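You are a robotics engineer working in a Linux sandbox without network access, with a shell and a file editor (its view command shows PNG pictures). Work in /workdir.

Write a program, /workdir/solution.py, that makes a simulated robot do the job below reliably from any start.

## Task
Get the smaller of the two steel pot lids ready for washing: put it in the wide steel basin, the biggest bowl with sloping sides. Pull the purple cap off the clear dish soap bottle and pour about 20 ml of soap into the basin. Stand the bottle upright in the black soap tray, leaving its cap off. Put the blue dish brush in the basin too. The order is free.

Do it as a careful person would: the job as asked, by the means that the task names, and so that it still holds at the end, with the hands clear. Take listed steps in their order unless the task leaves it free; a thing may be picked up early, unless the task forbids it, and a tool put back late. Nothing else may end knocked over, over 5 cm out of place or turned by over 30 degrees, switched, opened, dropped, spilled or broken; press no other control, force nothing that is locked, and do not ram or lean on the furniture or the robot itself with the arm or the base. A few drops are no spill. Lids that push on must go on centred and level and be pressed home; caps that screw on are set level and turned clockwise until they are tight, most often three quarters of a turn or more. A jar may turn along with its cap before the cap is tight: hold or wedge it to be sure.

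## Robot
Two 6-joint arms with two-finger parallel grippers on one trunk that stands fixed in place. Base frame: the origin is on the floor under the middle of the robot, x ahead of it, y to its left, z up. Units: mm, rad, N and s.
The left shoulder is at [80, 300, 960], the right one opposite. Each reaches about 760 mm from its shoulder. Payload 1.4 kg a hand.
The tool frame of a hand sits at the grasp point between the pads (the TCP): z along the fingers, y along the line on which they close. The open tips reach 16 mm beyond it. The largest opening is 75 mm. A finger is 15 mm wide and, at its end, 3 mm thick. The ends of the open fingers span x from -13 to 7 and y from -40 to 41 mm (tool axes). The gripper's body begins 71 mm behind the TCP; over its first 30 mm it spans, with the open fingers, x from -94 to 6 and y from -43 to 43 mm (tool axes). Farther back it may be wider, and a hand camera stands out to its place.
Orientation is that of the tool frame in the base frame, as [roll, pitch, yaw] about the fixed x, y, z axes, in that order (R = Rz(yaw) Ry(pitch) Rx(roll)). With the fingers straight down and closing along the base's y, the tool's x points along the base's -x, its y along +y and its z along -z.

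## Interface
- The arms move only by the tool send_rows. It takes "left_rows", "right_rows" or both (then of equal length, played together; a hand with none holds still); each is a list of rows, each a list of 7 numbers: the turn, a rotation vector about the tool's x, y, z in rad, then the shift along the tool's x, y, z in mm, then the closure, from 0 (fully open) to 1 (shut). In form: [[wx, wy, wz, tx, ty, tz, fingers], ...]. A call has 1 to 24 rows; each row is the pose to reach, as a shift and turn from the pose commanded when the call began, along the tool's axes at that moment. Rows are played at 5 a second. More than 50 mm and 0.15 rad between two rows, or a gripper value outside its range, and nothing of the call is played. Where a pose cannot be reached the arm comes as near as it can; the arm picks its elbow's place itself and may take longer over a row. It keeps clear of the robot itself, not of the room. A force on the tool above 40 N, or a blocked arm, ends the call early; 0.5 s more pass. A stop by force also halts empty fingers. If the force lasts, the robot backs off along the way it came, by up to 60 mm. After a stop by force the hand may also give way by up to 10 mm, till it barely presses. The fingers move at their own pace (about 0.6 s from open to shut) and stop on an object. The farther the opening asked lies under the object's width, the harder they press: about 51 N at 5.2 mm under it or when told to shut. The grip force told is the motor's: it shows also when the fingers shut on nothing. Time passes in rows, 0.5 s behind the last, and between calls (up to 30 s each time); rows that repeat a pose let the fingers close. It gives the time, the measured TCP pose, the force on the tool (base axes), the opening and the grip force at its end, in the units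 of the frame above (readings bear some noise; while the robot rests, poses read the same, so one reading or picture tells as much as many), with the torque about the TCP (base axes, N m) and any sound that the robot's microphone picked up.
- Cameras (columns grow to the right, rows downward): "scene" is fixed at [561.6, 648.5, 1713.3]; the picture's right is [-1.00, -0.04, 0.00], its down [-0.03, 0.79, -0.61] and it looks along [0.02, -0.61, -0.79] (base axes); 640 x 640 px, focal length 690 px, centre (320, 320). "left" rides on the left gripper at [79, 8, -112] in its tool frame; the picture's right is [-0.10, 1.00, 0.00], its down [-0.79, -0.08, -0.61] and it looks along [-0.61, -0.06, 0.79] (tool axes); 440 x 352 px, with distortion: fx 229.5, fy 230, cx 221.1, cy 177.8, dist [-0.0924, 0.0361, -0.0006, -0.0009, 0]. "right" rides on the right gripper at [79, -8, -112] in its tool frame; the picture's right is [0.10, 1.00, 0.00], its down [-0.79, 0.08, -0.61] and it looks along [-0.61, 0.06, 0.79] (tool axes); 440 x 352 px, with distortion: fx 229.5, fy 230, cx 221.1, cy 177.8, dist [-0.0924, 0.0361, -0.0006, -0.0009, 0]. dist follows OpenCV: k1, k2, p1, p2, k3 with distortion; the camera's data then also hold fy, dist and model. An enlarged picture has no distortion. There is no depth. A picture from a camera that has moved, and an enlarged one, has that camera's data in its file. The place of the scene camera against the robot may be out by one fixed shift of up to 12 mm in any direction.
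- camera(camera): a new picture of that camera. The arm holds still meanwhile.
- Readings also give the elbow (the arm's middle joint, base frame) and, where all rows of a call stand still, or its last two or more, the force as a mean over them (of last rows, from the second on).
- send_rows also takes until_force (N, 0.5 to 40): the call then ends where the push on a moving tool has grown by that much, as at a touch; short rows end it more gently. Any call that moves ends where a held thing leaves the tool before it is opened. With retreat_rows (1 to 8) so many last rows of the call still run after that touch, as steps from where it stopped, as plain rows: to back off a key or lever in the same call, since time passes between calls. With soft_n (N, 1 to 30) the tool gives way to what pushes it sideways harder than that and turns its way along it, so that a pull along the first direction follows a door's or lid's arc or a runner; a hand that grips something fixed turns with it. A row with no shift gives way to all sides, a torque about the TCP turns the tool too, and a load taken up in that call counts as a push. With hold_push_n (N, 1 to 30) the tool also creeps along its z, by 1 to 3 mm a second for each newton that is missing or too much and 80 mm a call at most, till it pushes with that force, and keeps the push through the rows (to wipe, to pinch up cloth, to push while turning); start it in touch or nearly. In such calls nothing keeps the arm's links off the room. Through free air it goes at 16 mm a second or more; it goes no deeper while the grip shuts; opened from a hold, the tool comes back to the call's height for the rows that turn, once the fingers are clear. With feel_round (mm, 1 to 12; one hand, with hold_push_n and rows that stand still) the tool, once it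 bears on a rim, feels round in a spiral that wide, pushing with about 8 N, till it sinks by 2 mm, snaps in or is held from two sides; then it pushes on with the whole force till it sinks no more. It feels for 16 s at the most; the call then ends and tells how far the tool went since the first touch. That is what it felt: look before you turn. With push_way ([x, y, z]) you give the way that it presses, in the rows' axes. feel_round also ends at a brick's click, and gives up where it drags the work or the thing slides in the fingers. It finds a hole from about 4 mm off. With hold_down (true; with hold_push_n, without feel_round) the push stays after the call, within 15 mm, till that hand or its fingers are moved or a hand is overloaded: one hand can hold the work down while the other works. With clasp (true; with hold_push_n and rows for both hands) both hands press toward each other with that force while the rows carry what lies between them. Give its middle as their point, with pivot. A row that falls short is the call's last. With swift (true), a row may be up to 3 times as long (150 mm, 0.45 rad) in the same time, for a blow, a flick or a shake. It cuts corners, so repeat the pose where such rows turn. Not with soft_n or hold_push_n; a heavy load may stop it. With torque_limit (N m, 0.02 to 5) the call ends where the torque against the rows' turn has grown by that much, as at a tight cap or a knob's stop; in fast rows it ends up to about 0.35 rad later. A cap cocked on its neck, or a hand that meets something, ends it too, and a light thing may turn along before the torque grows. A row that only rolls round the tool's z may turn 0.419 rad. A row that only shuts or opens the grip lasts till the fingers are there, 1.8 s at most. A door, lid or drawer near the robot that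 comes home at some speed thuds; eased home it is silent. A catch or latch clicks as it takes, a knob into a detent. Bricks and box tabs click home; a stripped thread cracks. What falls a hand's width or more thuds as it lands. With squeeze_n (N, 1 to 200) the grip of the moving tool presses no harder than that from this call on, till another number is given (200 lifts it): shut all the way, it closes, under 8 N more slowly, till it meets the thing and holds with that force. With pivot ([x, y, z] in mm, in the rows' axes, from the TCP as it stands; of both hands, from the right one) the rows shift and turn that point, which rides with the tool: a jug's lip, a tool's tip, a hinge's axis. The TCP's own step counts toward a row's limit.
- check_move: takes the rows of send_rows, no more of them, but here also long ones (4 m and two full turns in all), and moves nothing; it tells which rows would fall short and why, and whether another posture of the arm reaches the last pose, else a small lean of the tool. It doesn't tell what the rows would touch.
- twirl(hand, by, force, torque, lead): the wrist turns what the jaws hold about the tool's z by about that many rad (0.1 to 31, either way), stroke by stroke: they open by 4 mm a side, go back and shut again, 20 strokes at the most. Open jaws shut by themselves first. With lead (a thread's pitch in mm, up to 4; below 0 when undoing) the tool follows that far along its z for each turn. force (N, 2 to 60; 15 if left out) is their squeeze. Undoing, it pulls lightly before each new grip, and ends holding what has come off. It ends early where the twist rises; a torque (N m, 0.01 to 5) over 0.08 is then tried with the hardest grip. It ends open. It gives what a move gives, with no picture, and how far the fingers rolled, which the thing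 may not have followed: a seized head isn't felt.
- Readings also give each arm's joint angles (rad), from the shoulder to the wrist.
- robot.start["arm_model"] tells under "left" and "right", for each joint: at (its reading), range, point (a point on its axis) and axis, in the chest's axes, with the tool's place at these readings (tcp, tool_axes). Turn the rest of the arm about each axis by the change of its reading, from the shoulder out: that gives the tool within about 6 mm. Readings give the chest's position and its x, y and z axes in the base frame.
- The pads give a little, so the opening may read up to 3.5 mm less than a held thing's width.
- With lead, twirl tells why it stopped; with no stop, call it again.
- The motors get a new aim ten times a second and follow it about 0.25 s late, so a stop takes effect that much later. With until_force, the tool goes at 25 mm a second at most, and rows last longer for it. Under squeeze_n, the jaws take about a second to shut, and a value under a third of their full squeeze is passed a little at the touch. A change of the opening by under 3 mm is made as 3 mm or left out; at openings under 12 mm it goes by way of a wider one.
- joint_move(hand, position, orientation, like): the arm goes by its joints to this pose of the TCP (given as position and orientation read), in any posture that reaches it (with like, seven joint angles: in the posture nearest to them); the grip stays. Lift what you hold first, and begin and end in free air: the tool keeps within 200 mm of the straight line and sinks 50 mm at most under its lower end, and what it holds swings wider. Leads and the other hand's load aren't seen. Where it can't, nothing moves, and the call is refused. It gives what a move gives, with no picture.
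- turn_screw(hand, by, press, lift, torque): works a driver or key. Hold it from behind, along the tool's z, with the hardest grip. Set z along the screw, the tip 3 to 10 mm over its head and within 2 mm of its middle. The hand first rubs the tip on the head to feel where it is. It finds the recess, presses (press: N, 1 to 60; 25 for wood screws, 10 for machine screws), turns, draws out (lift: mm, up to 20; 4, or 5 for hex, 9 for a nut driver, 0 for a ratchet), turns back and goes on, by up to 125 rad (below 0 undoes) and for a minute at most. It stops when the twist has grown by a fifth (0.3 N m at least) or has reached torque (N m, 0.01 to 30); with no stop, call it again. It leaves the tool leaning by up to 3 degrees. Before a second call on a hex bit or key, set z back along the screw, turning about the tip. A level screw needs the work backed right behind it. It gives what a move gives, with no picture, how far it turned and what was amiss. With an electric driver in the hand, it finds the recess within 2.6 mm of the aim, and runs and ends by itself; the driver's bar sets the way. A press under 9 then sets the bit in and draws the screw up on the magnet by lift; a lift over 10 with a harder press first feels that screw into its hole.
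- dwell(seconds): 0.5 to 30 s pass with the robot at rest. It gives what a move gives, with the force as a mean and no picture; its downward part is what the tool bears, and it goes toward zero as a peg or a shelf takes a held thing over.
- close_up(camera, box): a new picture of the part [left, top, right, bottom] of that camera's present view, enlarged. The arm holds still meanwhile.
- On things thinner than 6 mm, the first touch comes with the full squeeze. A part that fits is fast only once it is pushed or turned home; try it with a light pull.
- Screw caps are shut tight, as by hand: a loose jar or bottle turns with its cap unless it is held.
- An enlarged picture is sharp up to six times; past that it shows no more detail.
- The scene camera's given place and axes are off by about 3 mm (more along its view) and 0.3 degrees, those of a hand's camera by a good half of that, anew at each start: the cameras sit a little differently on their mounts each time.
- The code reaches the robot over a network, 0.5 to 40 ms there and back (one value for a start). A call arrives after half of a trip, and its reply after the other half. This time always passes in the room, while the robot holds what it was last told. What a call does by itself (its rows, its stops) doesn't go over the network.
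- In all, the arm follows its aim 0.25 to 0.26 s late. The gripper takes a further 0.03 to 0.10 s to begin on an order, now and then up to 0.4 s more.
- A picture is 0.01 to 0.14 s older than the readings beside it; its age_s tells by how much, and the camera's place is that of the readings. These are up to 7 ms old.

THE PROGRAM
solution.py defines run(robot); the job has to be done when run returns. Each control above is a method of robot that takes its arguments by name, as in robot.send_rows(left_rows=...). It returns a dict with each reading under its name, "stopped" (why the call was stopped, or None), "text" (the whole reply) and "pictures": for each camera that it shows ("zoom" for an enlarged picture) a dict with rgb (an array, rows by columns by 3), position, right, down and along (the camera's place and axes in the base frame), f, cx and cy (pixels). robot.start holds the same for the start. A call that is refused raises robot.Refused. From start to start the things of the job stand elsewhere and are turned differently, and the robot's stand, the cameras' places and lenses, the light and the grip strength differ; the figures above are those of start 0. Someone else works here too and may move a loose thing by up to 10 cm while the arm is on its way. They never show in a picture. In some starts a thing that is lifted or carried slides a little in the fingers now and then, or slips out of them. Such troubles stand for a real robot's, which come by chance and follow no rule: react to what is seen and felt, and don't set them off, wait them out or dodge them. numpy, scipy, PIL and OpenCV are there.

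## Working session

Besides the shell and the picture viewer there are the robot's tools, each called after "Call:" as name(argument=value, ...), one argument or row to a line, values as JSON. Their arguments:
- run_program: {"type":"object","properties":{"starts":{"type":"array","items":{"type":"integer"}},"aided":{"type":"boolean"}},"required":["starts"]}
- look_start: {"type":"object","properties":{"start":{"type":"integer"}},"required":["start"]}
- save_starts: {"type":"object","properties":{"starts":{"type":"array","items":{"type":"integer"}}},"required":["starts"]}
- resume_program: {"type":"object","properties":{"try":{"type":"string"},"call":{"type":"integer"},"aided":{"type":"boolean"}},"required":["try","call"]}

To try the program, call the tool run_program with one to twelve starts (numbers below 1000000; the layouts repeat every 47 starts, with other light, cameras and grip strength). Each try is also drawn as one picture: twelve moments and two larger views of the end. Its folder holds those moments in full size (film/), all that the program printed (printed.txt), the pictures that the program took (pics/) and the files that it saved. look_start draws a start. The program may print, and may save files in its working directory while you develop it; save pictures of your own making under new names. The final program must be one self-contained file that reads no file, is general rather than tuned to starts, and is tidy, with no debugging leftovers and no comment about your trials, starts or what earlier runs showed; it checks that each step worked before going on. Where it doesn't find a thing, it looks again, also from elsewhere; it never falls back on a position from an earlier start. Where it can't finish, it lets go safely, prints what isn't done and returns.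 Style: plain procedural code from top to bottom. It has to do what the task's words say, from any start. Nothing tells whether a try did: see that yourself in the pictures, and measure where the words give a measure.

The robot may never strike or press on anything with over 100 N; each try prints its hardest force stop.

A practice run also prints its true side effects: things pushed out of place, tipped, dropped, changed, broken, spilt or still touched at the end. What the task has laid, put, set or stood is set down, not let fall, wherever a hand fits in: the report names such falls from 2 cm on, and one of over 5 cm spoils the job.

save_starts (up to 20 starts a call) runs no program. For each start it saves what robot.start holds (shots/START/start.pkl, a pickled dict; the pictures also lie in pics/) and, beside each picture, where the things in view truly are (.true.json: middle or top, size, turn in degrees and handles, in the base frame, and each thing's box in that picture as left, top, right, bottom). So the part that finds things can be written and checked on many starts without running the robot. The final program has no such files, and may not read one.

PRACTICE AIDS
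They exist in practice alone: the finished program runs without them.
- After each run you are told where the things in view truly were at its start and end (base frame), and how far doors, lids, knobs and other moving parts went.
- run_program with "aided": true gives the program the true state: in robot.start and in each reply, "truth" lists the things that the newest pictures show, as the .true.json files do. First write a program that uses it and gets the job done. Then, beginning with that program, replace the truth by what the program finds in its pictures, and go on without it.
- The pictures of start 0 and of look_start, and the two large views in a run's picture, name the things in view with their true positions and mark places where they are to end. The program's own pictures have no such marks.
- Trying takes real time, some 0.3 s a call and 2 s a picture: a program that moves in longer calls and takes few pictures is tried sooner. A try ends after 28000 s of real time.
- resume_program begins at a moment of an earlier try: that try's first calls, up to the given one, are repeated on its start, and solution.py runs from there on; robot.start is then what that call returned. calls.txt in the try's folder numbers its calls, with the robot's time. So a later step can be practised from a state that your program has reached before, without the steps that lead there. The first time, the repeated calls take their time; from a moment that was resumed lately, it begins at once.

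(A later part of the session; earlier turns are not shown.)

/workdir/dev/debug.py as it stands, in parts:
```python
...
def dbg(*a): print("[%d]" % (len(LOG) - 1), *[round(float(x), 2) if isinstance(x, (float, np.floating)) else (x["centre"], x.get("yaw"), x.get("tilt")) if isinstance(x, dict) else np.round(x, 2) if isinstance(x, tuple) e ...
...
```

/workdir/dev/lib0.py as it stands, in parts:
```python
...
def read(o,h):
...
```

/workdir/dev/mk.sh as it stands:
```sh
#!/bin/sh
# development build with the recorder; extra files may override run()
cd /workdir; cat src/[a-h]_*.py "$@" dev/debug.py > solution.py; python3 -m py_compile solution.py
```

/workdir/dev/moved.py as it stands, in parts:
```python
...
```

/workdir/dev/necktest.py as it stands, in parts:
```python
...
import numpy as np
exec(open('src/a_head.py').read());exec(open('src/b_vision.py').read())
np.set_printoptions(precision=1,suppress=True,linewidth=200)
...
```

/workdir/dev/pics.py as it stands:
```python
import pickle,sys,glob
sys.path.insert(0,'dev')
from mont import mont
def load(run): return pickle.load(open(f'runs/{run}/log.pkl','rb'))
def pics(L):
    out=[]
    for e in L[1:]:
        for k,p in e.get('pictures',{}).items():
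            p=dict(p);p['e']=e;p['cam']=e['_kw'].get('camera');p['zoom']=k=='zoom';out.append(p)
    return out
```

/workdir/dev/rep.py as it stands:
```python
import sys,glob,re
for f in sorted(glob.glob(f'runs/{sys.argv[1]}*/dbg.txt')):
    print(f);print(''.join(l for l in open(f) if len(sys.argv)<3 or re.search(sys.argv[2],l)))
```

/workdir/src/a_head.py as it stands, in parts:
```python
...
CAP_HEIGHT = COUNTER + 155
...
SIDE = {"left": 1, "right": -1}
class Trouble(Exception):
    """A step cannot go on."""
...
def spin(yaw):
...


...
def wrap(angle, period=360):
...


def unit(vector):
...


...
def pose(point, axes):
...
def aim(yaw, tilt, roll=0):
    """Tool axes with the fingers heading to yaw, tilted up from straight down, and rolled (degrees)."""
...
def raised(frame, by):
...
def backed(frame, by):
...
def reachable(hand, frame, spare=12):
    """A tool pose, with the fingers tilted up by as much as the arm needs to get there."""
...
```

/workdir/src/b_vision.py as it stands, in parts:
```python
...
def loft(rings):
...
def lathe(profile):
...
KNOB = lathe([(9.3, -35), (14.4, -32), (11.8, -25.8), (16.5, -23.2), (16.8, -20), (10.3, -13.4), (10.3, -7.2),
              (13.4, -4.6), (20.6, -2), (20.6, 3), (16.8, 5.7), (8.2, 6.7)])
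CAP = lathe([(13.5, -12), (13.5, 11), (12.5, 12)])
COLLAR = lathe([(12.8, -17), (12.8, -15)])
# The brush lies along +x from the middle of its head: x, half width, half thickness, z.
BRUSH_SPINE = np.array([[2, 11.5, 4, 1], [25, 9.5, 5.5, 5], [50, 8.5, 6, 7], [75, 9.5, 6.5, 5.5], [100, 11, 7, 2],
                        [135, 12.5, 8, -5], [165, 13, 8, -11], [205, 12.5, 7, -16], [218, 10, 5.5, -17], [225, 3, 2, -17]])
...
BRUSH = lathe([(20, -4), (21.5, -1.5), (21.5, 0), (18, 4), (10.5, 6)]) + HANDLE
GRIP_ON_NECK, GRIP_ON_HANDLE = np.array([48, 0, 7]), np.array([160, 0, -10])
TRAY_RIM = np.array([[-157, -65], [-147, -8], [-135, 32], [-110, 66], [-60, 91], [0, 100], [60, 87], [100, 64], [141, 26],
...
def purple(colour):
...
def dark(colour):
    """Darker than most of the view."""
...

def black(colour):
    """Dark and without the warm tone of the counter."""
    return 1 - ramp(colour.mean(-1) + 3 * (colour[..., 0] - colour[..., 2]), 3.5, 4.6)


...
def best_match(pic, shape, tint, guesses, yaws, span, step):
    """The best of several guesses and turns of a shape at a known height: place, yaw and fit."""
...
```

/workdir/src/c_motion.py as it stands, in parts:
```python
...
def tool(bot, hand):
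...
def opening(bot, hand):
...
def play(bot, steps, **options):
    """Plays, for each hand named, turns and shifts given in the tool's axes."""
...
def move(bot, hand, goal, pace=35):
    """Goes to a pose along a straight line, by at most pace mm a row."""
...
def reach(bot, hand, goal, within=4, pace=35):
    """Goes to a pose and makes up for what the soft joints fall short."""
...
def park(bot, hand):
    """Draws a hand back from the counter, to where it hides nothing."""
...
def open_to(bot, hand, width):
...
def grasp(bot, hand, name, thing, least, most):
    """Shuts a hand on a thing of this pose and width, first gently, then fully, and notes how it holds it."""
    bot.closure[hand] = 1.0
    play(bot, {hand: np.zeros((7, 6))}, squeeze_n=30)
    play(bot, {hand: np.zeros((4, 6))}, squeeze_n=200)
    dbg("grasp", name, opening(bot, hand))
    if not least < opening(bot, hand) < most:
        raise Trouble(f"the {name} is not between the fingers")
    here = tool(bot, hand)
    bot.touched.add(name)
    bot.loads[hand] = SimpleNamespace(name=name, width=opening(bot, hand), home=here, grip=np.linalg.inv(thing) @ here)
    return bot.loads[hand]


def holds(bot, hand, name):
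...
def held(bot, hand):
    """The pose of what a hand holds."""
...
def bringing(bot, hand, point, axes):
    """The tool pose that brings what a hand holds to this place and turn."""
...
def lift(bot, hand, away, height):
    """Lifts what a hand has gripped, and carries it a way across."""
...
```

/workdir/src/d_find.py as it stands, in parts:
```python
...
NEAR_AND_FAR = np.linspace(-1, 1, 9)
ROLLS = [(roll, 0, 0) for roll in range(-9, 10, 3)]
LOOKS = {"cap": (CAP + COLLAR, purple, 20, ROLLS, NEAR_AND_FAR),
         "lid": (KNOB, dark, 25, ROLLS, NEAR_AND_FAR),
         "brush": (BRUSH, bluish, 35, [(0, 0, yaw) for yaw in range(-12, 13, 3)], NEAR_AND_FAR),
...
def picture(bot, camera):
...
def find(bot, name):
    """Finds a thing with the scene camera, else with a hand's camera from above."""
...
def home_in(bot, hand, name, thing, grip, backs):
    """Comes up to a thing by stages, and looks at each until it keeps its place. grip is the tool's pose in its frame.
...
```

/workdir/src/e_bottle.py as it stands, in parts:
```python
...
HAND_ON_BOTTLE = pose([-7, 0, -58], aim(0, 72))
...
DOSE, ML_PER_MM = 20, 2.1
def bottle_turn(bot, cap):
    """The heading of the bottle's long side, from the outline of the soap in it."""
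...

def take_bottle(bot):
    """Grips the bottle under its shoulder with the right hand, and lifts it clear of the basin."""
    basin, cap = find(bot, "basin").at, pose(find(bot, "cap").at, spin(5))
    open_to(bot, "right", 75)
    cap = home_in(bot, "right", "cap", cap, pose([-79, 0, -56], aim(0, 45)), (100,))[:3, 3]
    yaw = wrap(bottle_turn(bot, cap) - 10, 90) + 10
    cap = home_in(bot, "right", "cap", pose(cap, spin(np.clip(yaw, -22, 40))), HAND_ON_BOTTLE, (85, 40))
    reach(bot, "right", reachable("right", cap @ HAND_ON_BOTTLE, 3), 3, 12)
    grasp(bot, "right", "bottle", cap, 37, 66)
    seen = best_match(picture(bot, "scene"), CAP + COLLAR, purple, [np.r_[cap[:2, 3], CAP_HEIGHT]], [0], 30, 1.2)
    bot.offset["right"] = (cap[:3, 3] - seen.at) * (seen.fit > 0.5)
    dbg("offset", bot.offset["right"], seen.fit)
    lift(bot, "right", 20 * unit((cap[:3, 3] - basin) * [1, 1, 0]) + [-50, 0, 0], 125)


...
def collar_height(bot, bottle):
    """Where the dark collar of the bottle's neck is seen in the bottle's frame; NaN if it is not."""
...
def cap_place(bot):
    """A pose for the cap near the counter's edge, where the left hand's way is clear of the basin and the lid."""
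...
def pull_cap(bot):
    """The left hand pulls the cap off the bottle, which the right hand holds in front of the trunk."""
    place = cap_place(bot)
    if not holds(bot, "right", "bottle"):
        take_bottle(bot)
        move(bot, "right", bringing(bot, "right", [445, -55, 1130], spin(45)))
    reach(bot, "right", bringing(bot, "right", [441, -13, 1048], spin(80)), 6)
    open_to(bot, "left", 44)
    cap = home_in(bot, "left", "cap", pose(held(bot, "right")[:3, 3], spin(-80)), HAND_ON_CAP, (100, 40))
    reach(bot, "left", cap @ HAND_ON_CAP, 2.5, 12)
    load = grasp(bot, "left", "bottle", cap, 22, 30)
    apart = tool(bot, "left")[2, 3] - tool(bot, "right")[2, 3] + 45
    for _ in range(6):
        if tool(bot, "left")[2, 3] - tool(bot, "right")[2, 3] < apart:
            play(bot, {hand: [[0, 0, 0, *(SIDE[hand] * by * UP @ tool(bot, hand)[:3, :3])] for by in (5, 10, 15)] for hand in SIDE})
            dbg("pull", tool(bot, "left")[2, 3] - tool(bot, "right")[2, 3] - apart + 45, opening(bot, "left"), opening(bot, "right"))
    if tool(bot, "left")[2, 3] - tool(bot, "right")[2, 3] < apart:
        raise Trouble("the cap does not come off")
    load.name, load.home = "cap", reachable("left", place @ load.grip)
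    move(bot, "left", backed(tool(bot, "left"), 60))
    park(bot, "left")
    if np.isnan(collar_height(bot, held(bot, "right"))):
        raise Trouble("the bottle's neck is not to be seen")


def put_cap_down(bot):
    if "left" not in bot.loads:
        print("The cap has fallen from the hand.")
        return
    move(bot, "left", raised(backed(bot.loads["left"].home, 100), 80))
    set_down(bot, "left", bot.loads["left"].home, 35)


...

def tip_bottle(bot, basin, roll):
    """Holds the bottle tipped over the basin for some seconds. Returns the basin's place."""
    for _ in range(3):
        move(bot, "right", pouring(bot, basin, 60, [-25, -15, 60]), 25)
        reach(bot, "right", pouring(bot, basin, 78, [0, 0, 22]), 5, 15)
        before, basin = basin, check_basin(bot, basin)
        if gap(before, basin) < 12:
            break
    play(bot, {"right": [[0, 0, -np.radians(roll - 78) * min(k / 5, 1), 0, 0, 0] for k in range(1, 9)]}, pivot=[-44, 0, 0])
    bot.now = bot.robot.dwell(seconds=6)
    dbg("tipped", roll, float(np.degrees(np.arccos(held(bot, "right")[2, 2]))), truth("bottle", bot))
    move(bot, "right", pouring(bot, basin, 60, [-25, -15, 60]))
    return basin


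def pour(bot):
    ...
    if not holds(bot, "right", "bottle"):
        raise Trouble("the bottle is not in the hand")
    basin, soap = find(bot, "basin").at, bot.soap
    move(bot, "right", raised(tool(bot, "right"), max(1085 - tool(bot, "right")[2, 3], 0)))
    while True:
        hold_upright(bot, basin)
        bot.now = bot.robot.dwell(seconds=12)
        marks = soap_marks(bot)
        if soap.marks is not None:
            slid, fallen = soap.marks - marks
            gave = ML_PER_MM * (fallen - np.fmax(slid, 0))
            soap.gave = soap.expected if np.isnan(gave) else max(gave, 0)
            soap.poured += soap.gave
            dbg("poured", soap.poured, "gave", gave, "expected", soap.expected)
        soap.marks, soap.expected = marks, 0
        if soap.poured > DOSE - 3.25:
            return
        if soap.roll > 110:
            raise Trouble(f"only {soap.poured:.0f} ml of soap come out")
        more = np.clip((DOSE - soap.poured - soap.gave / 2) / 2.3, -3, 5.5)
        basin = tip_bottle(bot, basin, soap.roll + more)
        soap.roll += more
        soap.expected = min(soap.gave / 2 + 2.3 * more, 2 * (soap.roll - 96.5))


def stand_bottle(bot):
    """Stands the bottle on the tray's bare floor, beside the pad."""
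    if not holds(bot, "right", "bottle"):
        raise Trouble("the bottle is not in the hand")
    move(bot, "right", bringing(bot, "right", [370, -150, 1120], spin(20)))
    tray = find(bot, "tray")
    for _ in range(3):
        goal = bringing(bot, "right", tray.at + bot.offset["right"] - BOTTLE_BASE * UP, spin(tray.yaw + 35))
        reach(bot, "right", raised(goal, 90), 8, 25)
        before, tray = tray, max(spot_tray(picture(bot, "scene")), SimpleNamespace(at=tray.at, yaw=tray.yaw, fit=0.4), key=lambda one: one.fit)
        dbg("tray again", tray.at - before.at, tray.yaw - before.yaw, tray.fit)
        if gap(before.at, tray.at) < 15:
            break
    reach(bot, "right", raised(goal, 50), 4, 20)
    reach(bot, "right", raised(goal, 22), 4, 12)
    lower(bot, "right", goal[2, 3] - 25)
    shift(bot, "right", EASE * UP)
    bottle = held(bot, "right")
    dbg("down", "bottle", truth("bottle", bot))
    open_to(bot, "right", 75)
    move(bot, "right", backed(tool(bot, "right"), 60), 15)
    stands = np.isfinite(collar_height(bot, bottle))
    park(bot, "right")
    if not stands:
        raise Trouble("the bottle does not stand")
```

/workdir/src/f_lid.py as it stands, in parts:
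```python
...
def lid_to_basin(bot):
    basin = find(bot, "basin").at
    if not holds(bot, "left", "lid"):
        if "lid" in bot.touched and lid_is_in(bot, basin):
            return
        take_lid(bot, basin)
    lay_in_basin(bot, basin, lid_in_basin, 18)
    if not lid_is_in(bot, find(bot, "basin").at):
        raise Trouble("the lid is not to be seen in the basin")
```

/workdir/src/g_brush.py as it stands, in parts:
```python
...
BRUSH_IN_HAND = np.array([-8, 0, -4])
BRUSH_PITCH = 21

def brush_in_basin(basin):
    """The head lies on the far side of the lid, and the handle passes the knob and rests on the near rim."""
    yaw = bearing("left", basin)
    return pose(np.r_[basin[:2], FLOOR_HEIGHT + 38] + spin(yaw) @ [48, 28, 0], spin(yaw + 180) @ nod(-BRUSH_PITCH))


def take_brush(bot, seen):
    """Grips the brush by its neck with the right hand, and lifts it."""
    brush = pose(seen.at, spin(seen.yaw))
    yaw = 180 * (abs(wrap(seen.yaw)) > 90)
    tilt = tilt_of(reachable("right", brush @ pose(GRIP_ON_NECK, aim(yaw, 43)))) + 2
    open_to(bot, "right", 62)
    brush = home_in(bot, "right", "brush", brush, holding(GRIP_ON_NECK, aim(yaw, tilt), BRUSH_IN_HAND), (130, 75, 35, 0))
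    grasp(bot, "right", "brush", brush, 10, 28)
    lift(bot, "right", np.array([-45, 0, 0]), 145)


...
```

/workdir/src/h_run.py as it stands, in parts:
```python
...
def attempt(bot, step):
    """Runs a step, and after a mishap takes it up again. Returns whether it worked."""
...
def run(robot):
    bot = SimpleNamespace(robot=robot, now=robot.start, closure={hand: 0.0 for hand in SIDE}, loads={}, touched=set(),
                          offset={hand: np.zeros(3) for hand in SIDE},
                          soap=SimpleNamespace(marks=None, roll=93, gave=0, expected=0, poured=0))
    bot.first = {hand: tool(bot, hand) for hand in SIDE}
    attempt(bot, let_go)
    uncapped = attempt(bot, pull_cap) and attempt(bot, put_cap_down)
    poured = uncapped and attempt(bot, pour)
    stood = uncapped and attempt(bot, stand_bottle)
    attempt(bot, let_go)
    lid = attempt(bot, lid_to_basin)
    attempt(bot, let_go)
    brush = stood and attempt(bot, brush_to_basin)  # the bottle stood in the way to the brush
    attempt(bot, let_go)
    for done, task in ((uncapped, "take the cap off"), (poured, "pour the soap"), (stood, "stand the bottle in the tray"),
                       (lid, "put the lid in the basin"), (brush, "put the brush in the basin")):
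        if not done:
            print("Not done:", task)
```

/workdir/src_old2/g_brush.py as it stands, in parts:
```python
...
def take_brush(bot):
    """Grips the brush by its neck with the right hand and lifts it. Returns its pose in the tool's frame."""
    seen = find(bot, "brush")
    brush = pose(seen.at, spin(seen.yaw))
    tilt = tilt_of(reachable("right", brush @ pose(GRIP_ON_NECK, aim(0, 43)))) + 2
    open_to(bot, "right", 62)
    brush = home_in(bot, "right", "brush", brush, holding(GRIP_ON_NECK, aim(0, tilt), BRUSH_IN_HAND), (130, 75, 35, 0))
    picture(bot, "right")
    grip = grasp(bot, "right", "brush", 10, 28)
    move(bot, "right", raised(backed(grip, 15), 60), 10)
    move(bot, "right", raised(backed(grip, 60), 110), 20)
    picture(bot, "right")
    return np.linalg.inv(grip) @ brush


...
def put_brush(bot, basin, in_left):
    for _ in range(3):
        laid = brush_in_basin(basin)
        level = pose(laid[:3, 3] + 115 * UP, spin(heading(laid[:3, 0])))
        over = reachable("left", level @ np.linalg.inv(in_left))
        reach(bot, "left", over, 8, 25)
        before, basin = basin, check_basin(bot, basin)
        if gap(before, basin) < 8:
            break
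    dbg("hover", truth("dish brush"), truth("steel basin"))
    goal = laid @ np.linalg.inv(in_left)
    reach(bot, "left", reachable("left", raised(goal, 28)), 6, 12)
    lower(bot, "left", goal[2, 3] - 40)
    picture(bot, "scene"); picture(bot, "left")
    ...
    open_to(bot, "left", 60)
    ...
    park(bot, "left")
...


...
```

```bash
cd /workdir && cp -r src src_old5 && python3 - <<'E'
import json,glob
ys=[]
for k in range(47):
    t=json.load(open(glob.glob(f'shots/{k}/pics/*scene.true.json')[0]))
    t=t if isinstance(t,list) else t.get('things',t)
    ys+= [x.get('yaw') for x in t if x['name']=='dish brush']
print(sorted(ys))
import re
def sub(f,a,b):
    s=open('src/'+f).read(); assert s.count(a)==1,(f,a,s.count(a)); open('src/'+f,'w').write(s.replace(a,b))
sub('b_vision.py','''COLLAR = lathe([(12.8, -17), (12.8, -15)])
''','''COLLAR = lathe([(12.8, -17), (12.8, -15)])
COLLAR_FRONT = loft([np.array([[r, 0, z] for r in (10.5, 13) for z in (-17, -15)]) @ spin(a).T for a in range(70, 291, 22)])
''')
sub('b_vision.py','np.array([160, 0, -10])','np.array([140, 0, -6])')
sub('b_vision.py','''def black(colour):''','''def inky(colour):
    return np.maximum(dark(colour), purple(colour))


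def black(colour):''')
sub('d_find.py','''         "lid": (KNOB,''','''         "neck": (COLLAR_FRONT, inky, 20, ROLLS, NEAR_AND_FAR),
         "lid": (KNOB,''')
sub('g_brush.py','BRUSH_PITCH = 21','BRUSH_PITCH = 25')
sub('g_brush.py','FLOOR_HEIGHT + 38] + spin(yaw) @ [48, 28, 0]','FLOOR_HEIGHT + 34] + spin(yaw) @ [48, 28, 0]')
sub('c_motion.py','''    bot.touched.add(name)
    bot.loads[hand] = SimpleNamespace(name=name, width=opening(bot, hand), home=here, grip=np.linalg.inv(thing) @ here)
    return bot.loads[hand]''','''    load = SimpleNamespace(name=name, width=opening(bot, hand), home=here, grip=np.linalg.inv(thing) @ here)
    bot.loads[hand] = bot.taken[hand, name] = load
    return load''')
sub('f_lid.py','"lid" in bot.touched','("left", "lid") in bot.taken')
sub('h_run.py','touched=set()','taken={}')
sub('h_run.py','marks=None','marks=np.full(2, np.nan)')
sub('e_bottle.py','''def take_bottle(bot):
    """Grips the bottle under its shoulder with the right hand, and lifts it clear of the basin."""
    basin, cap = find(bot, "basin").at, pose(find(bot, "cap").at, spin(5))
    open_to(bot, "right", 75)
    cap = home_in(bot, "right", "cap", cap, pose([-79, 0, -56], aim(0, 45)), (100,))[:3, 3]
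    yaw = wrap(bottle_turn(bot, cap) - 10, 90) + 10
    cap = home_in(bot, "right", "cap", pose(cap, spin(np.clip(yaw, -22, 40))), HAND_ON_BOTTLE, (85, 40))
    reach(bot, "right", reachable("right", cap @ HAND_ON_BOTTLE, 3), 3, 12)
    grasp(bot, "right", "bottle", cap, 37, 66)
    seen = best_match(picture(bot, "scene"), CAP + COLLAR, purple, [np.r_[cap[:2, 3], CAP_HEIGHT]], [0], 30, 1.2)
    bot.offset["right"] = (cap[:3, 3] - seen.at) * (seen.fit > 0.5)
    dbg("offset", bot.offset["right"], seen.fit)
    lift(bot, "right", 20 * unit((cap[:3, 3] - basin) * [1, 1, 0]) + [-50, 0, 0], 125)
''','''def grip_bottle(bot, look, bottle):
    """Grips the bottle under its shoulder with the right hand, homing in on its cap or its neck."""
    bottle = home_in(bot, "right", look, bottle, HAND_ON_BOTTLE, (85, 40))
    reach(bot, "right", reachable("right", bottle @ HAND_ON_BOTTLE, 3), 3, 12)
    grasp(bot, "right", "bottle", bottle, 37, 66)
    return bottle[:3, 3]


def lift_bottle(bot, basin):
    lift(bot, "right", 20 * unit((held(bot, "right")[:3, 3] - basin) * [1, 1, 0]) + [-50, 0, 0], 125)


def take_capped_bottle(bot):
    """Takes the bottle by two opposite faces, and notes how the hand's view of it differs from the scene camera's."""
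    basin, cap = find(bot, "basin").at, pose(find(bot, "cap").at, spin(5))
    open_to(bot, "right", 75)
    cap = home_in(bot, "right", "cap", cap, pose([-79, 0, -56], aim(0, 45)), (100,))[:3, 3]
    yaw = wrap(bottle_turn(bot, cap) - 10, 90) + 10
    cap = grip_bottle(bot, "cap", pose(cap, spin(np.clip(yaw, -22, 40))))
    seen = best_match(picture(bot, "scene"), CAP + COLLAR, purple, [np.r_[cap[:2], CAP_HEIGHT]], [0], 30, 1.2)
    bot.offset["right"] = (cap - seen.at) * (seen.fit > 0.5)
    dbg("offset", bot.offset["right"], seen.fit)
    lift_bottle(bot, basin)


def keep_open_bottle(bot):
    """Takes the open bottle up again if it has been set down or has slid out of the fingers."""
    if not holds(bot, "right", "bottle"):
        basin, last = find(bot, "basin").at, bot.taken["right", "bottle"]
        bot.soap.marks = np.full(2, np.nan)
        open_to(bot, "right", 75)
        grip_bottle(bot, "neck", last.home @ np.linalg.inv(last.grip))
        lift_bottle(bot, basin)
''')
sub('e_bottle.py','''    place = cap_place(bot)
    if not holds(bot, "right", "bottle"):
        take_bottle(bot)
''','''    place = cap_place(bot)
    if not holds(bot, "right", "bottle"):
        take_capped_bottle(bot)
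''')
sub('e_bottle.py','''    load.name, load.home = "cap", reachable("left", place @ load.grip)
    move(bot, "left", backed(tool(bot, "left"), 60))
    park(bot, "left")
    if np.isnan(collar_height(bot, held(bot, "right"))):
        raise Trouble("the bottle's neck is not to be seen")
''','''    load.name, load.home = "cap", reachable("left", place @ load.grip)
''')
sub('e_bottle.py','''    move(bot, "left", raised(backed(bot.loads["left"].home, 100), 80))
''','''    if tool(bot, "left")[1, 3] < 100:
        move(bot, "left", backed(tool(bot, "left"), 60))
        park(bot, "left")
    move(bot, "left", raised(backed(bot.loads["left"].home, 100), 80))
''')
sub('e_bottle.py','''def tip_bottle(bot, basin, roll):
    """Holds the bottle tipped over the basin for some seconds. Returns the basin's place."""
    for _ in range(3):''','''def tip_bottle(bot, basin, more):
    """Holds the bottle tipped over the basin for some seconds, by more degrees than before. Returns the basin's place."""
    soap = bot.soap
    for _ in range(3):''')
sub('e_bottle.py','''    play(bot, {"right": [[0, 0, -np.radians(roll - 78) * min''','''    soap.roll += more
    soap.expected = max(min(soap.gave / 2 + 2.3 * more, 2 * (soap.roll - 96.5)), 0)
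    play(bot, {"right": [[0, 0, -np.radians(soap.roll - 78) * min''')
sub('e_bottle.py','dbg("tipped", roll,','dbg("tipped", soap.roll,')
sub('e_bottle.py','''    if not holds(bot, "right", "bottle"):
        raise Trouble("the bottle is not in the hand")
    basin, soap''','''    keep_open_bottle(bot)
    basin, soap''')
sub('e_bottle.py','''        if soap.marks is not None:
            slid, fallen = soap.marks - marks
            gave = ML_PER_MM * (fallen - np.fmax(slid, 0))
            soap.gave = soap.expected if np.isnan(gave) else max(gave, 0)
            soap.poured += soap.gave
            dbg("poured", soap.poured, "gave", gave, "expected", soap.expected)
''','''        slid, fallen = soap.marks - marks
        gave = ML_PER_MM * (fallen - np.fmax(slid, 0))
        soap.gave = soap.expected if np.isnan(gave) else max(gave, 0)
        soap.poured += soap.gave
        dbg("poured", soap.poured, "gave", gave, "expected", soap.expected)
''')
sub('e_bottle.py','''        more = np.clip((DOSE - soap.poured - soap.gave / 2) / 2.3, -3, 5.5)
        basin = tip_bottle(bot, basin, soap.roll + more)
        soap.roll += more
        soap.expected = min(soap.gave / 2 + 2.3 * more, 2 * (soap.roll - 96.5))
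''','''        basin = tip_bottle(bot, basin, np.clip((DOSE - soap.poured - soap.gave / 2) / 2.3, -3, 5.5))
''')
sub('e_bottle.py','''    if not holds(bot, "right", "bottle"):
        raise Trouble("the bottle is not in the hand")
    move(bot, "right", bringing(bot, "right", [370''','''    keep_open_bottle(bot)
    move(bot, "right", bringing(bot, "right", [370''')
sub('e_bottle.py','''    reach(bot, "right", raised(goal, 50), 4, 20)
''','''    bot.loads["right"].home = goal
    reach(bot, "right", raised(goal, 50), 4, 20)
''')
E
dev/mk.sh
```

```text
[-180.0, -180.0, -180.0, -180.0, -180.0, -180.0, -180.0, -180.0, -180.0, -180.0, -180.0, -180.0, -180.0, -180.0, -180.0, -180.0, -180.0, -180.0, -180.0, -180.0, -180.0, -180.0, -180.0, -180.0, -180.0, -180.0, -180.0, -180.0, -180.0, -180.0, -180.0, -180.0, -180.0, -180.0, -180.0, -180.0, -180.0, -180.0, -180.0, -180.0, -180.0, -180.0, -180.0, -180.0, -180.0, -180.0, 180.0]
```

```bash
cd /workdir && grep -h "find brush" runs/03*/dbg.txt | awk '{print $(NF-1)}' | tr '\n' ' '; grep "grasp bottle [56]" runs/03*/dbg.txt | head; cat > dev/x.py <<'E'


def run(robot):
    bot = SimpleNamespace(robot=robot, now=robot.start, closure={hand: 0.0 for hand in SIDE}, loads={}, taken={},
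                          offset={hand: np.zeros(3) for hand in SIDE},
                          soap=SimpleNamespace(marks=np.full(2, np.nan), roll=93, gave=0, expected=0, poured=0))
    bot.first = {hand: tool(bot, hand) for hand in SIDE}
    attempt(bot, let_go)
    uncapped = attempt(bot, pull_cap) and attempt(bot, put_cap_down)
    attempt(bot, let_go)
    attempt(bot, stand_bottle)
    attempt(bot, stand_bottle)
    attempt(bot, brush_to_basin)
E
dev/mk.sh dev/x.py
```

```text
2.0 -2.0 2.0 2.0 2.0 0.0 -180.0 2.0 -170.0 2.0 -2.0 140.0 -2.0 148.0 2.0 -174.0 2.0 -176.0 2.0 2.0 2.0 2.0 2.0 4.0 -164.0 -2.0 -2.0 -2.0 144.0 2.0 -178.0 -2.0 140.0 2.0 -178.0 4.0 -172.0 runs/030_start58/dbg.txt:[19] grasp bottle 62.1
```

Call:
run_program(
  starts=[58,14],
  aided=true,
)

```text
start 58: the program ran to its end; ended at 270 s after 200 calls; force stops 0; side effects: none; picture: runs/043_start58/film.png
truly, at the start (base frame, mm): small steel lid middle [682.0, 379.0, 887.0], turned -32.0 degrees; steel basin middle [673.0, 83.0, 905.0], turned 86.0 degrees; dish soap bottle middle [705.0, -111.0, 942.0], turned 89.0 degrees; black soap tray top [670.0, -320.0, 863.0], turned 180.0 degrees; dish brush middle [670.0, -180.0, 880.0], turned -180.0 degrees; soap tray middle [675.0, -319.0, 877.0], turned 180.0 degrees; kitchen scale tare button middle [614.0, 625.0, 879.0], slid to -0.0 (shut 0.0, open 2.0); scouring pad middle [696.0, -329.0, 870.0]; bottle cap middle [705.0, -111.0, 1015.0], turned 89.0 degrees; kitchen scale middle [700.0, 680.0, 869.0], turned -90.0 degrees
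truly, at the end (base frame, mm): small steel lid middle [682.0, 379.0, 887.0], turned -32.0 degrees; steel basin middle [673.0, 83.0, 905.0], turned 86.0 degrees; dish soap bottle middle [626.0, -355.0, 945.0], turned 128.0 degrees; black soap tray top [670.0, -320.0, 863.0], turned -180.0 degrees; dish brush middle [643.0, 121.0, 931.0], turned -24.0 degrees; bottle cap middle [605.0, 492.0, 872.0], turned -88.0 degrees; soap tray middle [675.0, -319.0, 877.0], turned -180.0 degrees; scouring pad middle [698.0, -329.0, 870.0]; kitchen scale tare button middle [614.0, 625.0, 879.0], slid to -0.0 (shut 0.0, open 2.0)
truly, parts that move: kitchen scale tare button slides from 0 (shut) to 2 (open) mm: -0 at the start, -0 to -0 on the way, -0 at the end; top drawer slides from 0 (shut) to 515 (open) mm: -0 at the start, -0 to -0 on the way, -0 at the end; second drawer slides from 0 (shut) to 515 (open) mm: 0 at the start, 0 to 0 on the way, 0 at the end

start 14: the program ran to its end; ended at 282 s after 209 calls; force stops 0; side effects: none; picture: runs/043_start14/film.png
truly, at the start (base frame, mm): small steel lid middle [682.0, 385.0, 887.0], turned 65.0 degrees; steel basin middle [640.0, 110.0, 905.0], turned -180.0 degrees; dish soap bottle middle [600.0, -70.0, 942.0], turned 180.0 degrees; black soap tray top [620.0, -270.0, 863.0], turned 180.0 degrees; dish brush middle [620.0, -130.0, 880.0], turned -180.0 degrees; soap tray middle [625.0, -269.0, 877.0], turned 180.0 degrees; scouring pad middle [646.0, -279.0, 870.0]; bottle cap middle [600.0, -70.0, 1015.0], turned 180.0 degrees; kitchen scale middle [650.0, 730.0, 869.0], turned -90.0 degrees; steel tumbler middle [810.0, -400.0, 911.0], turned 180.0 degrees; top drawer middle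 [779.0, -145.0, 724.0], slid to -0.0 (shut 0.0, open 515.0)
truly, at the end (base frame, mm): small steel lid middle [682.0, 385.0, 887.0], turned 65.0 degrees; steel basin middle [639.0, 109.0, 905.0], turned 179.0 degrees; dish soap bottle middle [553.0, -291.0, 945.0], turned -142.0 degrees; black soap tray top [618.0, -275.0, 863.0], turned -178.0 degrees; dish brush middle [609.0, 138.0, 929.0], turned -20.0 degrees; soap tray middle [623.0, -274.0, 877.0], turned -178.0 degrees; bottle cap middle [582.0, 481.0, 872.0], turned -8.0 degrees; scouring pad middle [645.0, -282.0, 870.0]
truly, parts that move: top drawer slides from 0 (shut) to 515 (open) mm: -0 at the start, -0 to -0 on the way, -0 at the end; second drawer slides from 0 (shut) to 515 (open) mm: 0 at the start, 0 to 0 on the way, 0 at the end; kettle switch turns from 0 (shut) to 14 (open) degrees: 0 at the start, 0 to 0 on the way, 0 at the end; right low cupboard door turns from 0 (shut) to 108 (open) degrees: 0 at the start, 0 to 0 on the way, 0 at the end
```

```bash
cd /workdir; python3 dev/rep.py 043 'neck|grasp|TROUBLE|down|lower|collar|tray' | cut -c1-150; python3 dev/brushend.py 043; cat runs/043*/printed.txt; python3 dev/moved.py 043 'soap tray'
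```

```text
runs/043_start14/dbg.txt
[23] grasp bottle 41.0
[39] grasp bottle 25.4
[54] lower 45.15 [0.  4.8 1.7 5.8 8.3 6.7 3.3 0.3 0.4]
[56] down cap ([581.0, 480.0, 873.0], -8.0, 3)
[74] lower 49.7 [0.  6.9 6.3 7.1 7.4 6.4 8.1 6.2 7.6 5.8 7.4 0.8 0.1]
[76] down bottle ([606.0, -62.0, 943.0], -171.0, 3)
[86] sight neck [ 621.7  -49.6 1029.9] [19.3 12.3  1.6] [0. 0. 0.] 0.87
[89] sight neck [ 619.9  -49.7 1027.7] [-1.9 -0.1 -2.2] [-3.  0. -0.] 0.9
[91] sight neck [ 614.5  -53.  1028.8] [-5.3 -3.3  1.1] [ 3.  0. -0.] 0.85
[94] grasp bottle 41.0
[98] find tray [ 561.9 -287.9  863. ] 0.0 0.62
[100] tray again [-0.1 -2.7  0. ] 0.0 0.4
[106] lower 33.09 [ 0.   8.4  5.  -0.1  0. ]
[108] down bottle ([558.0, -292.0, 946.0], -144.0, 4)
[111] collar -24.0 1.26
[116] sight neck [ 566.5 -277.1 1022.7] [ 4.6 10.8  4.7] [-6. -0. -0.] 0.87
[118] sight neck [ 562.6 -275.7 1022.7] [-3.9  1.4 -0. ] [0. 0. 0.] 0.83
[121] grasp bottle 41.0
[125] find tray [ 561.9 -287.9  863. ] 0.0 0.61
[127] tray again [ 0.3 -1.   0. ] 0.0 0.42
[137] lower 29.89 [0.  7.5 7.  2.9 0.1]
[139] down bottle ([559.0, -293.0, 946.0], -143.0, 6)
[142] collar -20.0 1.28
[169] grasp brush 15.6
[184] grasp brush 22.6
[203] lower 23.4 [0.  9.8 7.7 7.3 4.  5.  5.2 3.4 0.8 4.  0.2 0.5]
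[205] down brush ([620.0, 138.0, 932.0], -18.0, 21)

runs/043_start58/dbg.txt
[20] grasp bottle 62.1
[35] grasp bottle 25.2
[51] lower 32.34 [ 0.  -0.8  7.1  7.   9.   5.   6.6  7.5 -0.2  0.4]
[53] down cap ([605.0, 492.0, 873.0], -88.0, 6)
[72] lower 39.8 [0.  7.2 6.6 7.  7.4 6.3 7.7 8.4 5.4 9.  4.8 6.8 3.3 0.1]
[74] down bottle ([711.0, -109.0, 942.0], 89.0, 1)
[84] sight neck [ 726.  -111.6 1012.2] [13.7  2.1 -0.8] [-3. -0.  0.] 0.94
[86] sight neck [ 712.9 -110.4 1008.8] [-13.1   1.2  -3.5] [3. 0. 0.] 0.9
[90] sight neck [ 715.9 -108.  1011.3] [3.  2.4 2.5] [-3. -0.  0.] 0.91
[94] grasp bottle 62.1
[98] find tray [ 613.8 -340.6  863. ] 0.0 0.52
[100] tray again [0.3 6.7 0. ] 0.0 0.46
[109] lower 19.79 [0.  9.1 7.  6.9 6.3 0.3 0.1]
[111] down bottle ([626.0, -351.0, 946.0], 128.0, 3)
[114] collar -21.25 1.04
[120] sight neck [ 649.5 -347.3 1011.2] [26.2  0.5 -4.8] [ 3.  0. -0.] 0.92
[122] sight neck [ 647.9 -341.8 1012.6] [-1.6  5.4  1.4] [0. 0. 0.] 0.9
[124] sight neck [ 639.6 -347.2 1011.6] [-8.3 -5.4 -1. ] [-3. -0.  0.] 0.86
[127] grasp bottle 62.1
[131] find tray [ 615.9 -340.5  863. ] 0.0 0.51
[133] tray again [-1.9  0.5  0. ] 0.0 0.44
[142] lower 20.21 [0.  8.3 6.1 7.1 6.1 0.2 0. ]
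[144] down bottle ([623.0, -355.0, 946.0], 128.0, 2)
[147] collar -20.0 1.04
[162] grasp brush 15.6
[178] grasp brush 23.1
[194] lower 25.06 [ 0.  11.2  7.5 10.2  6.2  6.4  3.3  0.6  1. ]
[196] down brush ([654.0, 126.0, 941.0], -15.0, 18)

043_start14 tcp [-73.  22. 927.] tilt 40 | brush [-28.  21. 932.] t21 y0 [-39.  18. 929.] t25 y-2 | basin moved [-1. -0.] lid [-46. 275. 887.]
043_start58 tcp [-77.  31. 930.] tilt 39 | brush [-32.  34. 941.] t18 y4 [-41.  26. 931.] t27 y-5 | basin moved [0. 0.] lid [-90. 282. 887.]
runs/043_start14
  161 home_in/reach/move [-2. -5.  0.] tilt 0 L-basin [-284.  589.  968.] tilt 40 w 51.1
runs/043_start58
```

```bash
cd /workdir && python3 - <<'E'
def sub(f,a,b):
    s=open('src/'+f).read(); assert s.count(a)==1,(f,a,s.count(a)); open('src/'+f,'w').write(s.replace(a,b))
sub('g_brush.py','''    yaw = 180 * (abs(wrap(seen.yaw)) > 90)
''','')
sub('g_brush.py','aim(yaw, 43)','aim(0, 43)')
sub('g_brush.py','aim(yaw, tilt), BRUSH','aim(0, tilt), BRUSH')
E
dev/mk.sh
```

```text
(no output)
```

Call:
run_program(
  starts=[10,15,17,20,21,22,23,25],
  aided=true,
)

```text
start 10: the program ran to its end; ended at 358 s after 221 calls; force stops 0; side effects: none; picture: runs/044_start10/film.png
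truly, at the start (base frame, mm): small steel lid middle [645.0, 393.0, 887.0], turned -89.0 degrees; steel basin middle [690.0, 60.0, 905.0], turned -180.0 degrees; dish soap bottle middle [607.0, -110.0, 942.0], turned -160.0 degrees; black soap tray top [670.0, -320.0, 863.0], turned 180.0 degrees; dish brush middle [670.0, -180.0, 880.0], turned -180.0 degrees; soap tray middle [675.0, -319.0, 877.0], turned 180.0 degrees; scouring pad middle [696.0, -329.0, 870.0]; bottle cap middle [607.0, -110.0, 1015.0], turned -160.0 degrees; kitchen scale middle [700.0, 680.0, 869.0], turned -90.0 degrees
truly, at the end (base frame, mm): small steel lid middle [693.0, 62.0, 895.0], turned -122.0 degrees; steel basin middle [696.0, 61.0, 905.0], turned 177.0 degrees; dish soap bottle middle [613.0, -320.0, 945.0], turned -142.0 degrees; black soap tray top [670.0, -320.0, 863.0], turned -180.0 degrees; dish brush middle [675.0, 104.0, 934.0], turned -19.0 degrees; bottle cap middle [629.0, 251.0, 872.0], turned -17.0 degrees; soap tray middle [675.0, -320.0, 877.0], turned -180.0 degrees; scouring pad middle [696.0, -329.0, 870.0]
truly, parts that move: top drawer slides from 0 (shut) to 515 (open) mm: -0 at the start, -0 to -0 on the way, -0 at the end; right low cupboard door turns from 0 (shut) to 108 (open) degrees: 0 at the start, 0 to 0 on the way, 0 at the end; kettle switch turns from 0 (shut) to 14 (open) degrees: 0 at the start, 0 to 0 on the way, 0 at the end; second drawer slides from 0 (shut) to 515 (open) mm: 0 at the start, 0 to 0 on the way, 0 at the end

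start 15: the program ran to its end; ended at 321 s after 217 calls; force stops 0; side effects: none; picture: runs/044_start15/film.png
truly, at the start (base frame, mm): small steel lid middle [760.0, 315.0, 887.0], turned -63.0 degrees; steel basin middle [690.0, 60.0, 905.0], turned -180.0 degrees; dish soap bottle middle [648.0, -110.0, 942.0], turned 19.0 degrees; black soap tray top [670.0, -320.0, 863.0], turned 180.0 degrees; dish brush middle [670.0, -180.0, 880.0], turned -180.0 degrees; soap tray middle [675.0, -319.0, 877.0], turned 180.0 degrees; scouring pad middle [696.0, -329.0, 870.0]; bottle cap middle [648.0, -110.0, 1015.0], turned 19.0 degrees; kitchen scale tare button middle [614.0, 625.0, 879.0], slid to -0.0 (shut 0.0, open 2.0)
truly, at the end (base frame, mm): small steel lid middle [693.0, 65.0, 895.0], turned -87.0 degrees; steel basin middle [696.0, 62.0, 905.0], turned 177.0 degrees; dish soap bottle middle [619.0, -337.0, 945.0], turned 34.0 degrees; black soap tray top [670.0, -320.0, 863.0], turned -180.0 degrees; dish brush middle [672.0, 114.0, 935.0], turned -17.0 degrees; bottle cap middle [629.0, 419.0, 872.0], turned 171.0 degrees; soap tray middle [675.0, -320.0, 877.0], turned -180.0 degrees; scouring pad middle [696.0, -329.0, 870.0]; kitchen scale tare button middle [614.0, 625.0, 879.0], slid to -0.0 (shut 0.0, open 2.0)
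truly, parts that move: kitchen scale tare button slides from 0 (shut) to 2 (open) mm: -0 at the start, -0 to -0 on the way, -0 at the end; top drawer slides from 0 (shut) to 515 (open) mm: -0 at the start, -0 to -0 on the way, -0 at the end; second drawer slides from 0 (shut) to 515 (open) mm: 0 at the start, 0 to 0 on the way, 0 at the end; kettle switch turns from 0 (shut) to 14 (open) degrees: 0 at the start, 0 to 0 on the way, 0 at the end; right low cupboard door turns from 0 (shut) to 108 (open) degrees: 0 at the start, 0 to 0 on the way, 0 at the end

start 17: the program ran to its end; ended at 324 s after 208 calls; force stops 0; side effects: none; picture: runs/044_start17/film.png
truly, at the start (base frame, mm): small steel lid middle [745.0, 323.0, 887.0], turned -64.0 degrees; steel basin middle [690.0, 60.0, 905.0], turned -180.0 degrees; dish soap bottle middle [597.0, -112.0, 942.0], turned 167.0 degrees; black soap tray top [670.0, -320.0, 863.0], turned 180.0 degrees; dish brush middle [670.0, -180.0, 880.0], turned -180.0 degrees; soap tray middle [675.0, -319.0, 877.0], turned 180.0 degrees; scouring pad middle [696.0, -329.0, 870.0]; bottle cap middle [597.0, -112.0, 1015.0], turned 167.0 degrees
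truly, at the end (base frame, mm): small steel lid middle [686.0, 60.0, 895.0], turned -88.0 degrees; steel basin middle [690.0, 60.0, 905.0], turned 180.0 degrees; dish soap bottle middle [620.0, -337.0, 945.0], turned -150.0 degrees; black soap tray top [669.0, -323.0, 863.0], turned -179.0 degrees; dish brush middle [666.0, 108.0, 934.0], turned -20.0 degrees; bottle cap middle [626.0, 437.0, 872.0], turned -14.0 degrees; soap tray middle [674.0, -322.0, 877.0], turned -179.0 degrees; scouring pad middle [695.0, -331.0, 870.0]
truly, parts that move: top drawer slides from 0 (shut) to 515 (open) mm: -0 at the start, -0 to -0 on the way, -0 at the end; right low cupboard door turns from 0 (shut) to 108 (open) degrees: 0 at the start, 0 to 0 on the way, 0 at the end; second drawer slides from 0 (shut) to 515 (open) mm: 0 at the start, 0 to 0 on the way, 0 at the end

start 20: the program ran to its end; ended at 361 s after 243 calls; force stops 0; side effects: none; picture: runs/044_start20/film.png
truly, at the start (base frame, mm): small steel lid middle [777.0, 367.0, 887.0], turned 137.0 degrees; steel basin middle [690.0, 110.0, 905.0], turned -180.0 degrees; dish soap bottle middle [641.0, -64.0, 942.0], turned 12.0 degrees; black soap tray top [670.0, -270.0, 863.0], turned 180.0 degrees; dish brush middle [670.0, -130.0, 880.0], turned -180.0 degrees; soap tray middle [675.0, -269.0, 877.0], turned 180.0 degrees; scouring pad middle [696.0, -279.0, 870.0]; bottle cap middle [641.0, -64.0, 1015.0], turned 12.0 degrees
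truly, at the end (base frame, mm): small steel lid middle [685.0, 115.0, 895.0], turned 110.0 degrees; steel basin middle [688.0, 113.0, 905.0], turned -180.0 degrees; dish soap bottle middle [617.0, -283.0, 945.0], turned 34.0 degrees; black soap tray top [670.0, -270.0, 863.0], turned 180.0 degrees; dish brush middle [663.0, 157.0, 934.0], turned -17.0 degrees; bottle cap middle [621.0, 462.0, 872.0], turned 177.0 degrees; soap tray middle [675.0, -269.0, 877.0], turned 180.0 degrees; scouring pad middle [696.0, -279.0, 870.0]
truly, parts that move: top drawer slides from 0 (shut) to 515 (open) mm: -0 at the start, -0 to -0 on the way, -0 at the end; second drawer slides from 0 (shut) to 515 (open) mm: 0 at the start, 0 to 0 on the way, 0 at the end; right low cupboard door turns from 0 (shut) to 108 (open) degrees: 0 at the start, 0 to 0 on the way, 0 at the end

start 21: the program ran to its end; ended at 359 s after 246 calls; force stops 0; side effects: basin was pushed out of place; picture: runs/044_start21/film.png
truly, at the start (base frame, mm): small steel lid middle [659.0, 466.0, 887.0], turned 23.0 degrees; steel basin middle [690.0, 160.0, 905.0], turned -180.0 degrees; dish soap bottle middle [600.0, -5.0, 942.0], turned -6.0 degrees; black soap tray top [670.0, -220.0, 863.0], turned 180.0 degrees; dish brush middle [670.0, -80.0, 880.0], turned -180.0 degrees; soap tray middle [675.0, -219.0, 877.0], turned 180.0 degrees; scouring pad middle [696.0, -229.0, 870.0]; bottle cap middle [600.0, -5.0, 1015.0], turned -6.0 degrees
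truly, at the end (base frame, mm): small steel lid middle [614.0, 213.0, 895.0], turned 5.0 degrees; steel basin middle [617.0, 217.0, 905.0], turned -170.0 degrees; dish soap bottle middle [614.0, -241.0, 945.0], turned 24.0 degrees; black soap tray top [670.0, -220.0, 863.0], turned 180.0 degrees; dish brush middle [593.0, 246.0, 932.0], turned -12.0 degrees; soap tray middle [675.0, -220.0, 877.0], turned 180.0 degrees; scouring pad middle [696.0, -229.0, 870.0]; bottle cap middle [623.0, 589.0, 872.0], turned -171.0 degrees
truly, parts that move: top drawer slides from 0 (shut) to 515 (open) mm: -0 at the start, -0 to -0 on the way, -0 at the end; right low cupboard door turns from 0 (shut) to 108 (open) degrees: 0 at the start, 0 to 0 on the way, 0 at the end; kettle switch turns from 0 (shut) to 14 (open) degrees: 0 at the start, 0 to 0 on the way, 0 at the end; second drawer slides from 0 (shut) to 515 (open) mm: 0 at the start, 0 to 0 on the way, 0 at the end
pull_cap: the bottle has slipped

start 22: the program ran to its end; ended at 316 s after 208 calls; force stops 0; side effects: none; picture: runs/044_start22/film.png
truly, at the start (base frame, mm): small steel lid middle [618.0, 408.0, 887.0], turned 14.0 degrees; steel basin middle [640.0, 110.0, 905.0], turned -180.0 degrees; dish soap bottle middle [657.0, -55.0, 942.0], turned -9.0 degrees; black soap tray top [620.0, -270.0, 863.0], turned 180.0 degrees; dish brush middle [620.0, -130.0, 880.0], turned -180.0 degrees; soap tray middle [625.0, -269.0, 877.0], turned 180.0 degrees; scouring pad middle [646.0, -279.0, 870.0]; kitchen scale middle [650.0, 730.0, 869.0], turned -90.0 degrees; bottle cap middle [657.0, -55.0, 1015.0], turned -9.0 degrees; steel tumbler middle [810.0, -400.0, 911.0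], turned 180.0 degrees; top drawer middle [779.0, -145.0, 724.0], slid to -0.0 (shut 0.0, open 515.0)
truly, at the end (base frame, mm): small steel lid middle [636.0, 112.0, 895.0], turned -15.0 degrees; steel basin middle [641.0, 111.0, 905.0], turned 180.0 degrees; dish soap bottle middle [560.0, -275.0, 945.0], turned 30.0 degrees; black soap tray top [620.0, -270.0, 863.0], turned -180.0 degrees; dish brush middle [617.0, 157.0, 933.0], turned -20.0 degrees; soap tray middle [625.0, -269.0, 877.0], turned -180.0 degrees; scouring pad middle [646.0, -279.0, 870.0]; bottle cap middle [596.0, 522.0, 872.0], turned 179.0 degrees
truly, parts that move: top drawer slides from 0 (shut) to 515 (open) mm: -0 at the start, -0 to -0 on the way, -0 at the end; second drawer slides from 0 (shut) to 515 (open) mm: 0 at the start, 0 to 0 on the way, 0 at the end; right low cupboard door turns from 0 (shut) to 108 (open) degrees: 0 at the start, 0 to 0 on the way, 0 at the end; kettle switch turns from 0 (shut) to 14 (open) degrees: 0 at the start, 0 to 0 on the way, 0 at the end

start 23: the program ran to its end; ended at 470 s after 328 calls; force stops 0; side effects: brush was dropped, not set down; dish brush was let fall 7 cm into its place; picture: runs/044_start23/film.png
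truly, at the start (base frame, mm): small steel lid middle [773.0, 299.0, 887.0], turned -168.0 degrees; steel basin middle [690.0, 60.0, 905.0], turned -180.0 degrees; dish soap bottle middle [650.0, -120.0, 942.0], turned -180.0 degrees; black soap tray top [670.0, -320.0, 863.0], turned 180.0 degrees; dish brush middle [670.0, -180.0, 880.0], turned -180.0 degrees; soap tray middle [675.0, -319.0, 877.0], turned 180.0 degrees; scouring pad middle [696.0, -329.0, 870.0]; bottle cap middle [650.0, -120.0, 1015.0], turned -180.0 degrees; kitchen scale tare button middle [614.0, 625.0, 879.0], slid to -0.0 (shut 0.0, open 2.0)
truly, at the end (base frame, mm): small steel lid middle [748.0, 238.0, 887.0], turned -166.0 degrees; steel basin middle [690.0, 60.0, 905.0], turned 180.0 degrees; dish soap bottle middle [620.0, -358.0, 945.0], turned -143.0 degrees; black soap tray top [670.0, -320.0, 863.0], turned -180.0 degrees; dish brush middle [545.0, 81.0, 876.0], turned 3.0 degrees; bottle cap middle [636.0, 411.0, 872.0], turned -15.0 degrees; soap tray middle [675.0, -320.0, 877.0], turned -180.0 degrees; scouring pad middle [696.0, -329.0, 870.0]; kitchen scale tare button middle [614.0, 625.0, 879.0], slid to -0.0 (shut 0.0, open 2.0)
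truly, parts that move: kitchen scale tare button slides from 0 (shut) to 2 (open) mm: -0 at the start, -0 to -0 on the way, -0 at the end; top drawer slides from 0 (shut) to 515 (open) mm: -0 at the start, -0 to -0 on the way, -0 at the end; second drawer slides from 0 (shut) to 515 (open) mm: 0 at the start, 0 to 0 on the way, 0 at the end; kettle switch turns from 0 (shut) to 14 (open) degrees: 0 at the start, 0 to 0 on the way, 0 at the end; right low cupboard door turns from 0 (shut) to 108 (open) degrees: 0 at the start, 0 to 0 on the way, 0 at the end
lid_to_basin: the lid has been moved
lid_to_basin: the lid has been moved
lid_to_basin: the lid has been moved
lid_to_basin: the lid has been moved
lid_to_basin: the lid has been moved
brush_to_basin: the brush is not to be seen in the basin
brush_to_basin: the brush is not where it was
brush_to_basin: the brush is not where it was
brush_to_basin: the brush is not where it was
brush_to_basin: the brush is not where it was
Not done: put the lid in the basin
Not done: put the brush in the basin

start 25: the program ran to its end; ended at 425 s after 295 calls; force stops 0; side effects: basin was pushed out of place; picture: runs/044_start25/film.png
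truly, at the start (base frame, mm): small steel lid middle [785.0, 341.0, 887.0], turned 4.0 degrees; steel basin middle [690.0, 110.0, 905.0], turned -180.0 degrees; dish soap bottle middle [628.0, -64.0, 942.0], turned -167.0 degrees; black soap tray top [670.0, -270.0, 863.0], turned 180.0 degrees; dish brush middle [670.0, -130.0, 880.0], turned -180.0 degrees; soap tray middle [675.0, -269.0, 877.0], turned 180.0 degrees; scouring pad middle [696.0, -279.0, 870.0]; bottle cap middle [628.0, -64.0, 1015.0], turned -167.0 degrees; kitchen scale tare button middle [614.0, 675.0, 879.0], slid to -0.0 (shut 0.0, open 2.0)
truly, at the end (base frame, mm): small steel lid middle [848.0, 281.0, 887.0], turned 6.0 degrees; steel basin middle [720.0, 175.0, 905.0], turned -140.0 degrees; dish soap bottle middle [616.0, -278.0, 945.0], turned -143.0 degrees; black soap tray top [670.0, -270.0, 863.0], turned -180.0 degrees; dish brush middle [683.0, 207.0, 931.0], turned -4.0 degrees; bottle cap middle [636.0, 443.0, 872.0], turned -11.0 degrees; soap tray middle [675.0, -269.0, 877.0], turned -180.0 degrees; scouring pad middle [696.0, -279.0, 870.0]
truly, parts that move: kitchen scale tare button slides from 0 (shut) to 2 (open) mm: -0 at the start, -0 to -0 on the way, -0 at the end; top drawer slides from 0 (shut) to 515 (open) mm: -0 at the start, -0 to -0 on the way, -0 at the end; second drawer slides from 0 (shut) to 515 (open) mm: 0 at the start, 0 to 0 on the way, 0 at the end; kettle switch turns from 0 (shut) to 14 (open) degrees: 0 at the start, 0 to 0 on the way, 0 at the end; right low cupboard door turns from 0 (shut) to 108 (open) degrees: 0 at the start, 0 to 0 on the way, 0 at the end
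stand_bottle: the bottle does not stand
lid_to_basin: the lid is beyond the left arm's reach
lid_to_basin: the lid is beyond the left arm's reach
lid_to_basin: the lid is beyond the left arm's reach
lid_to_basin: the lid is not where it was
lid_to_basin: the lid is not where it was
Not done: put the lid in the basin
```

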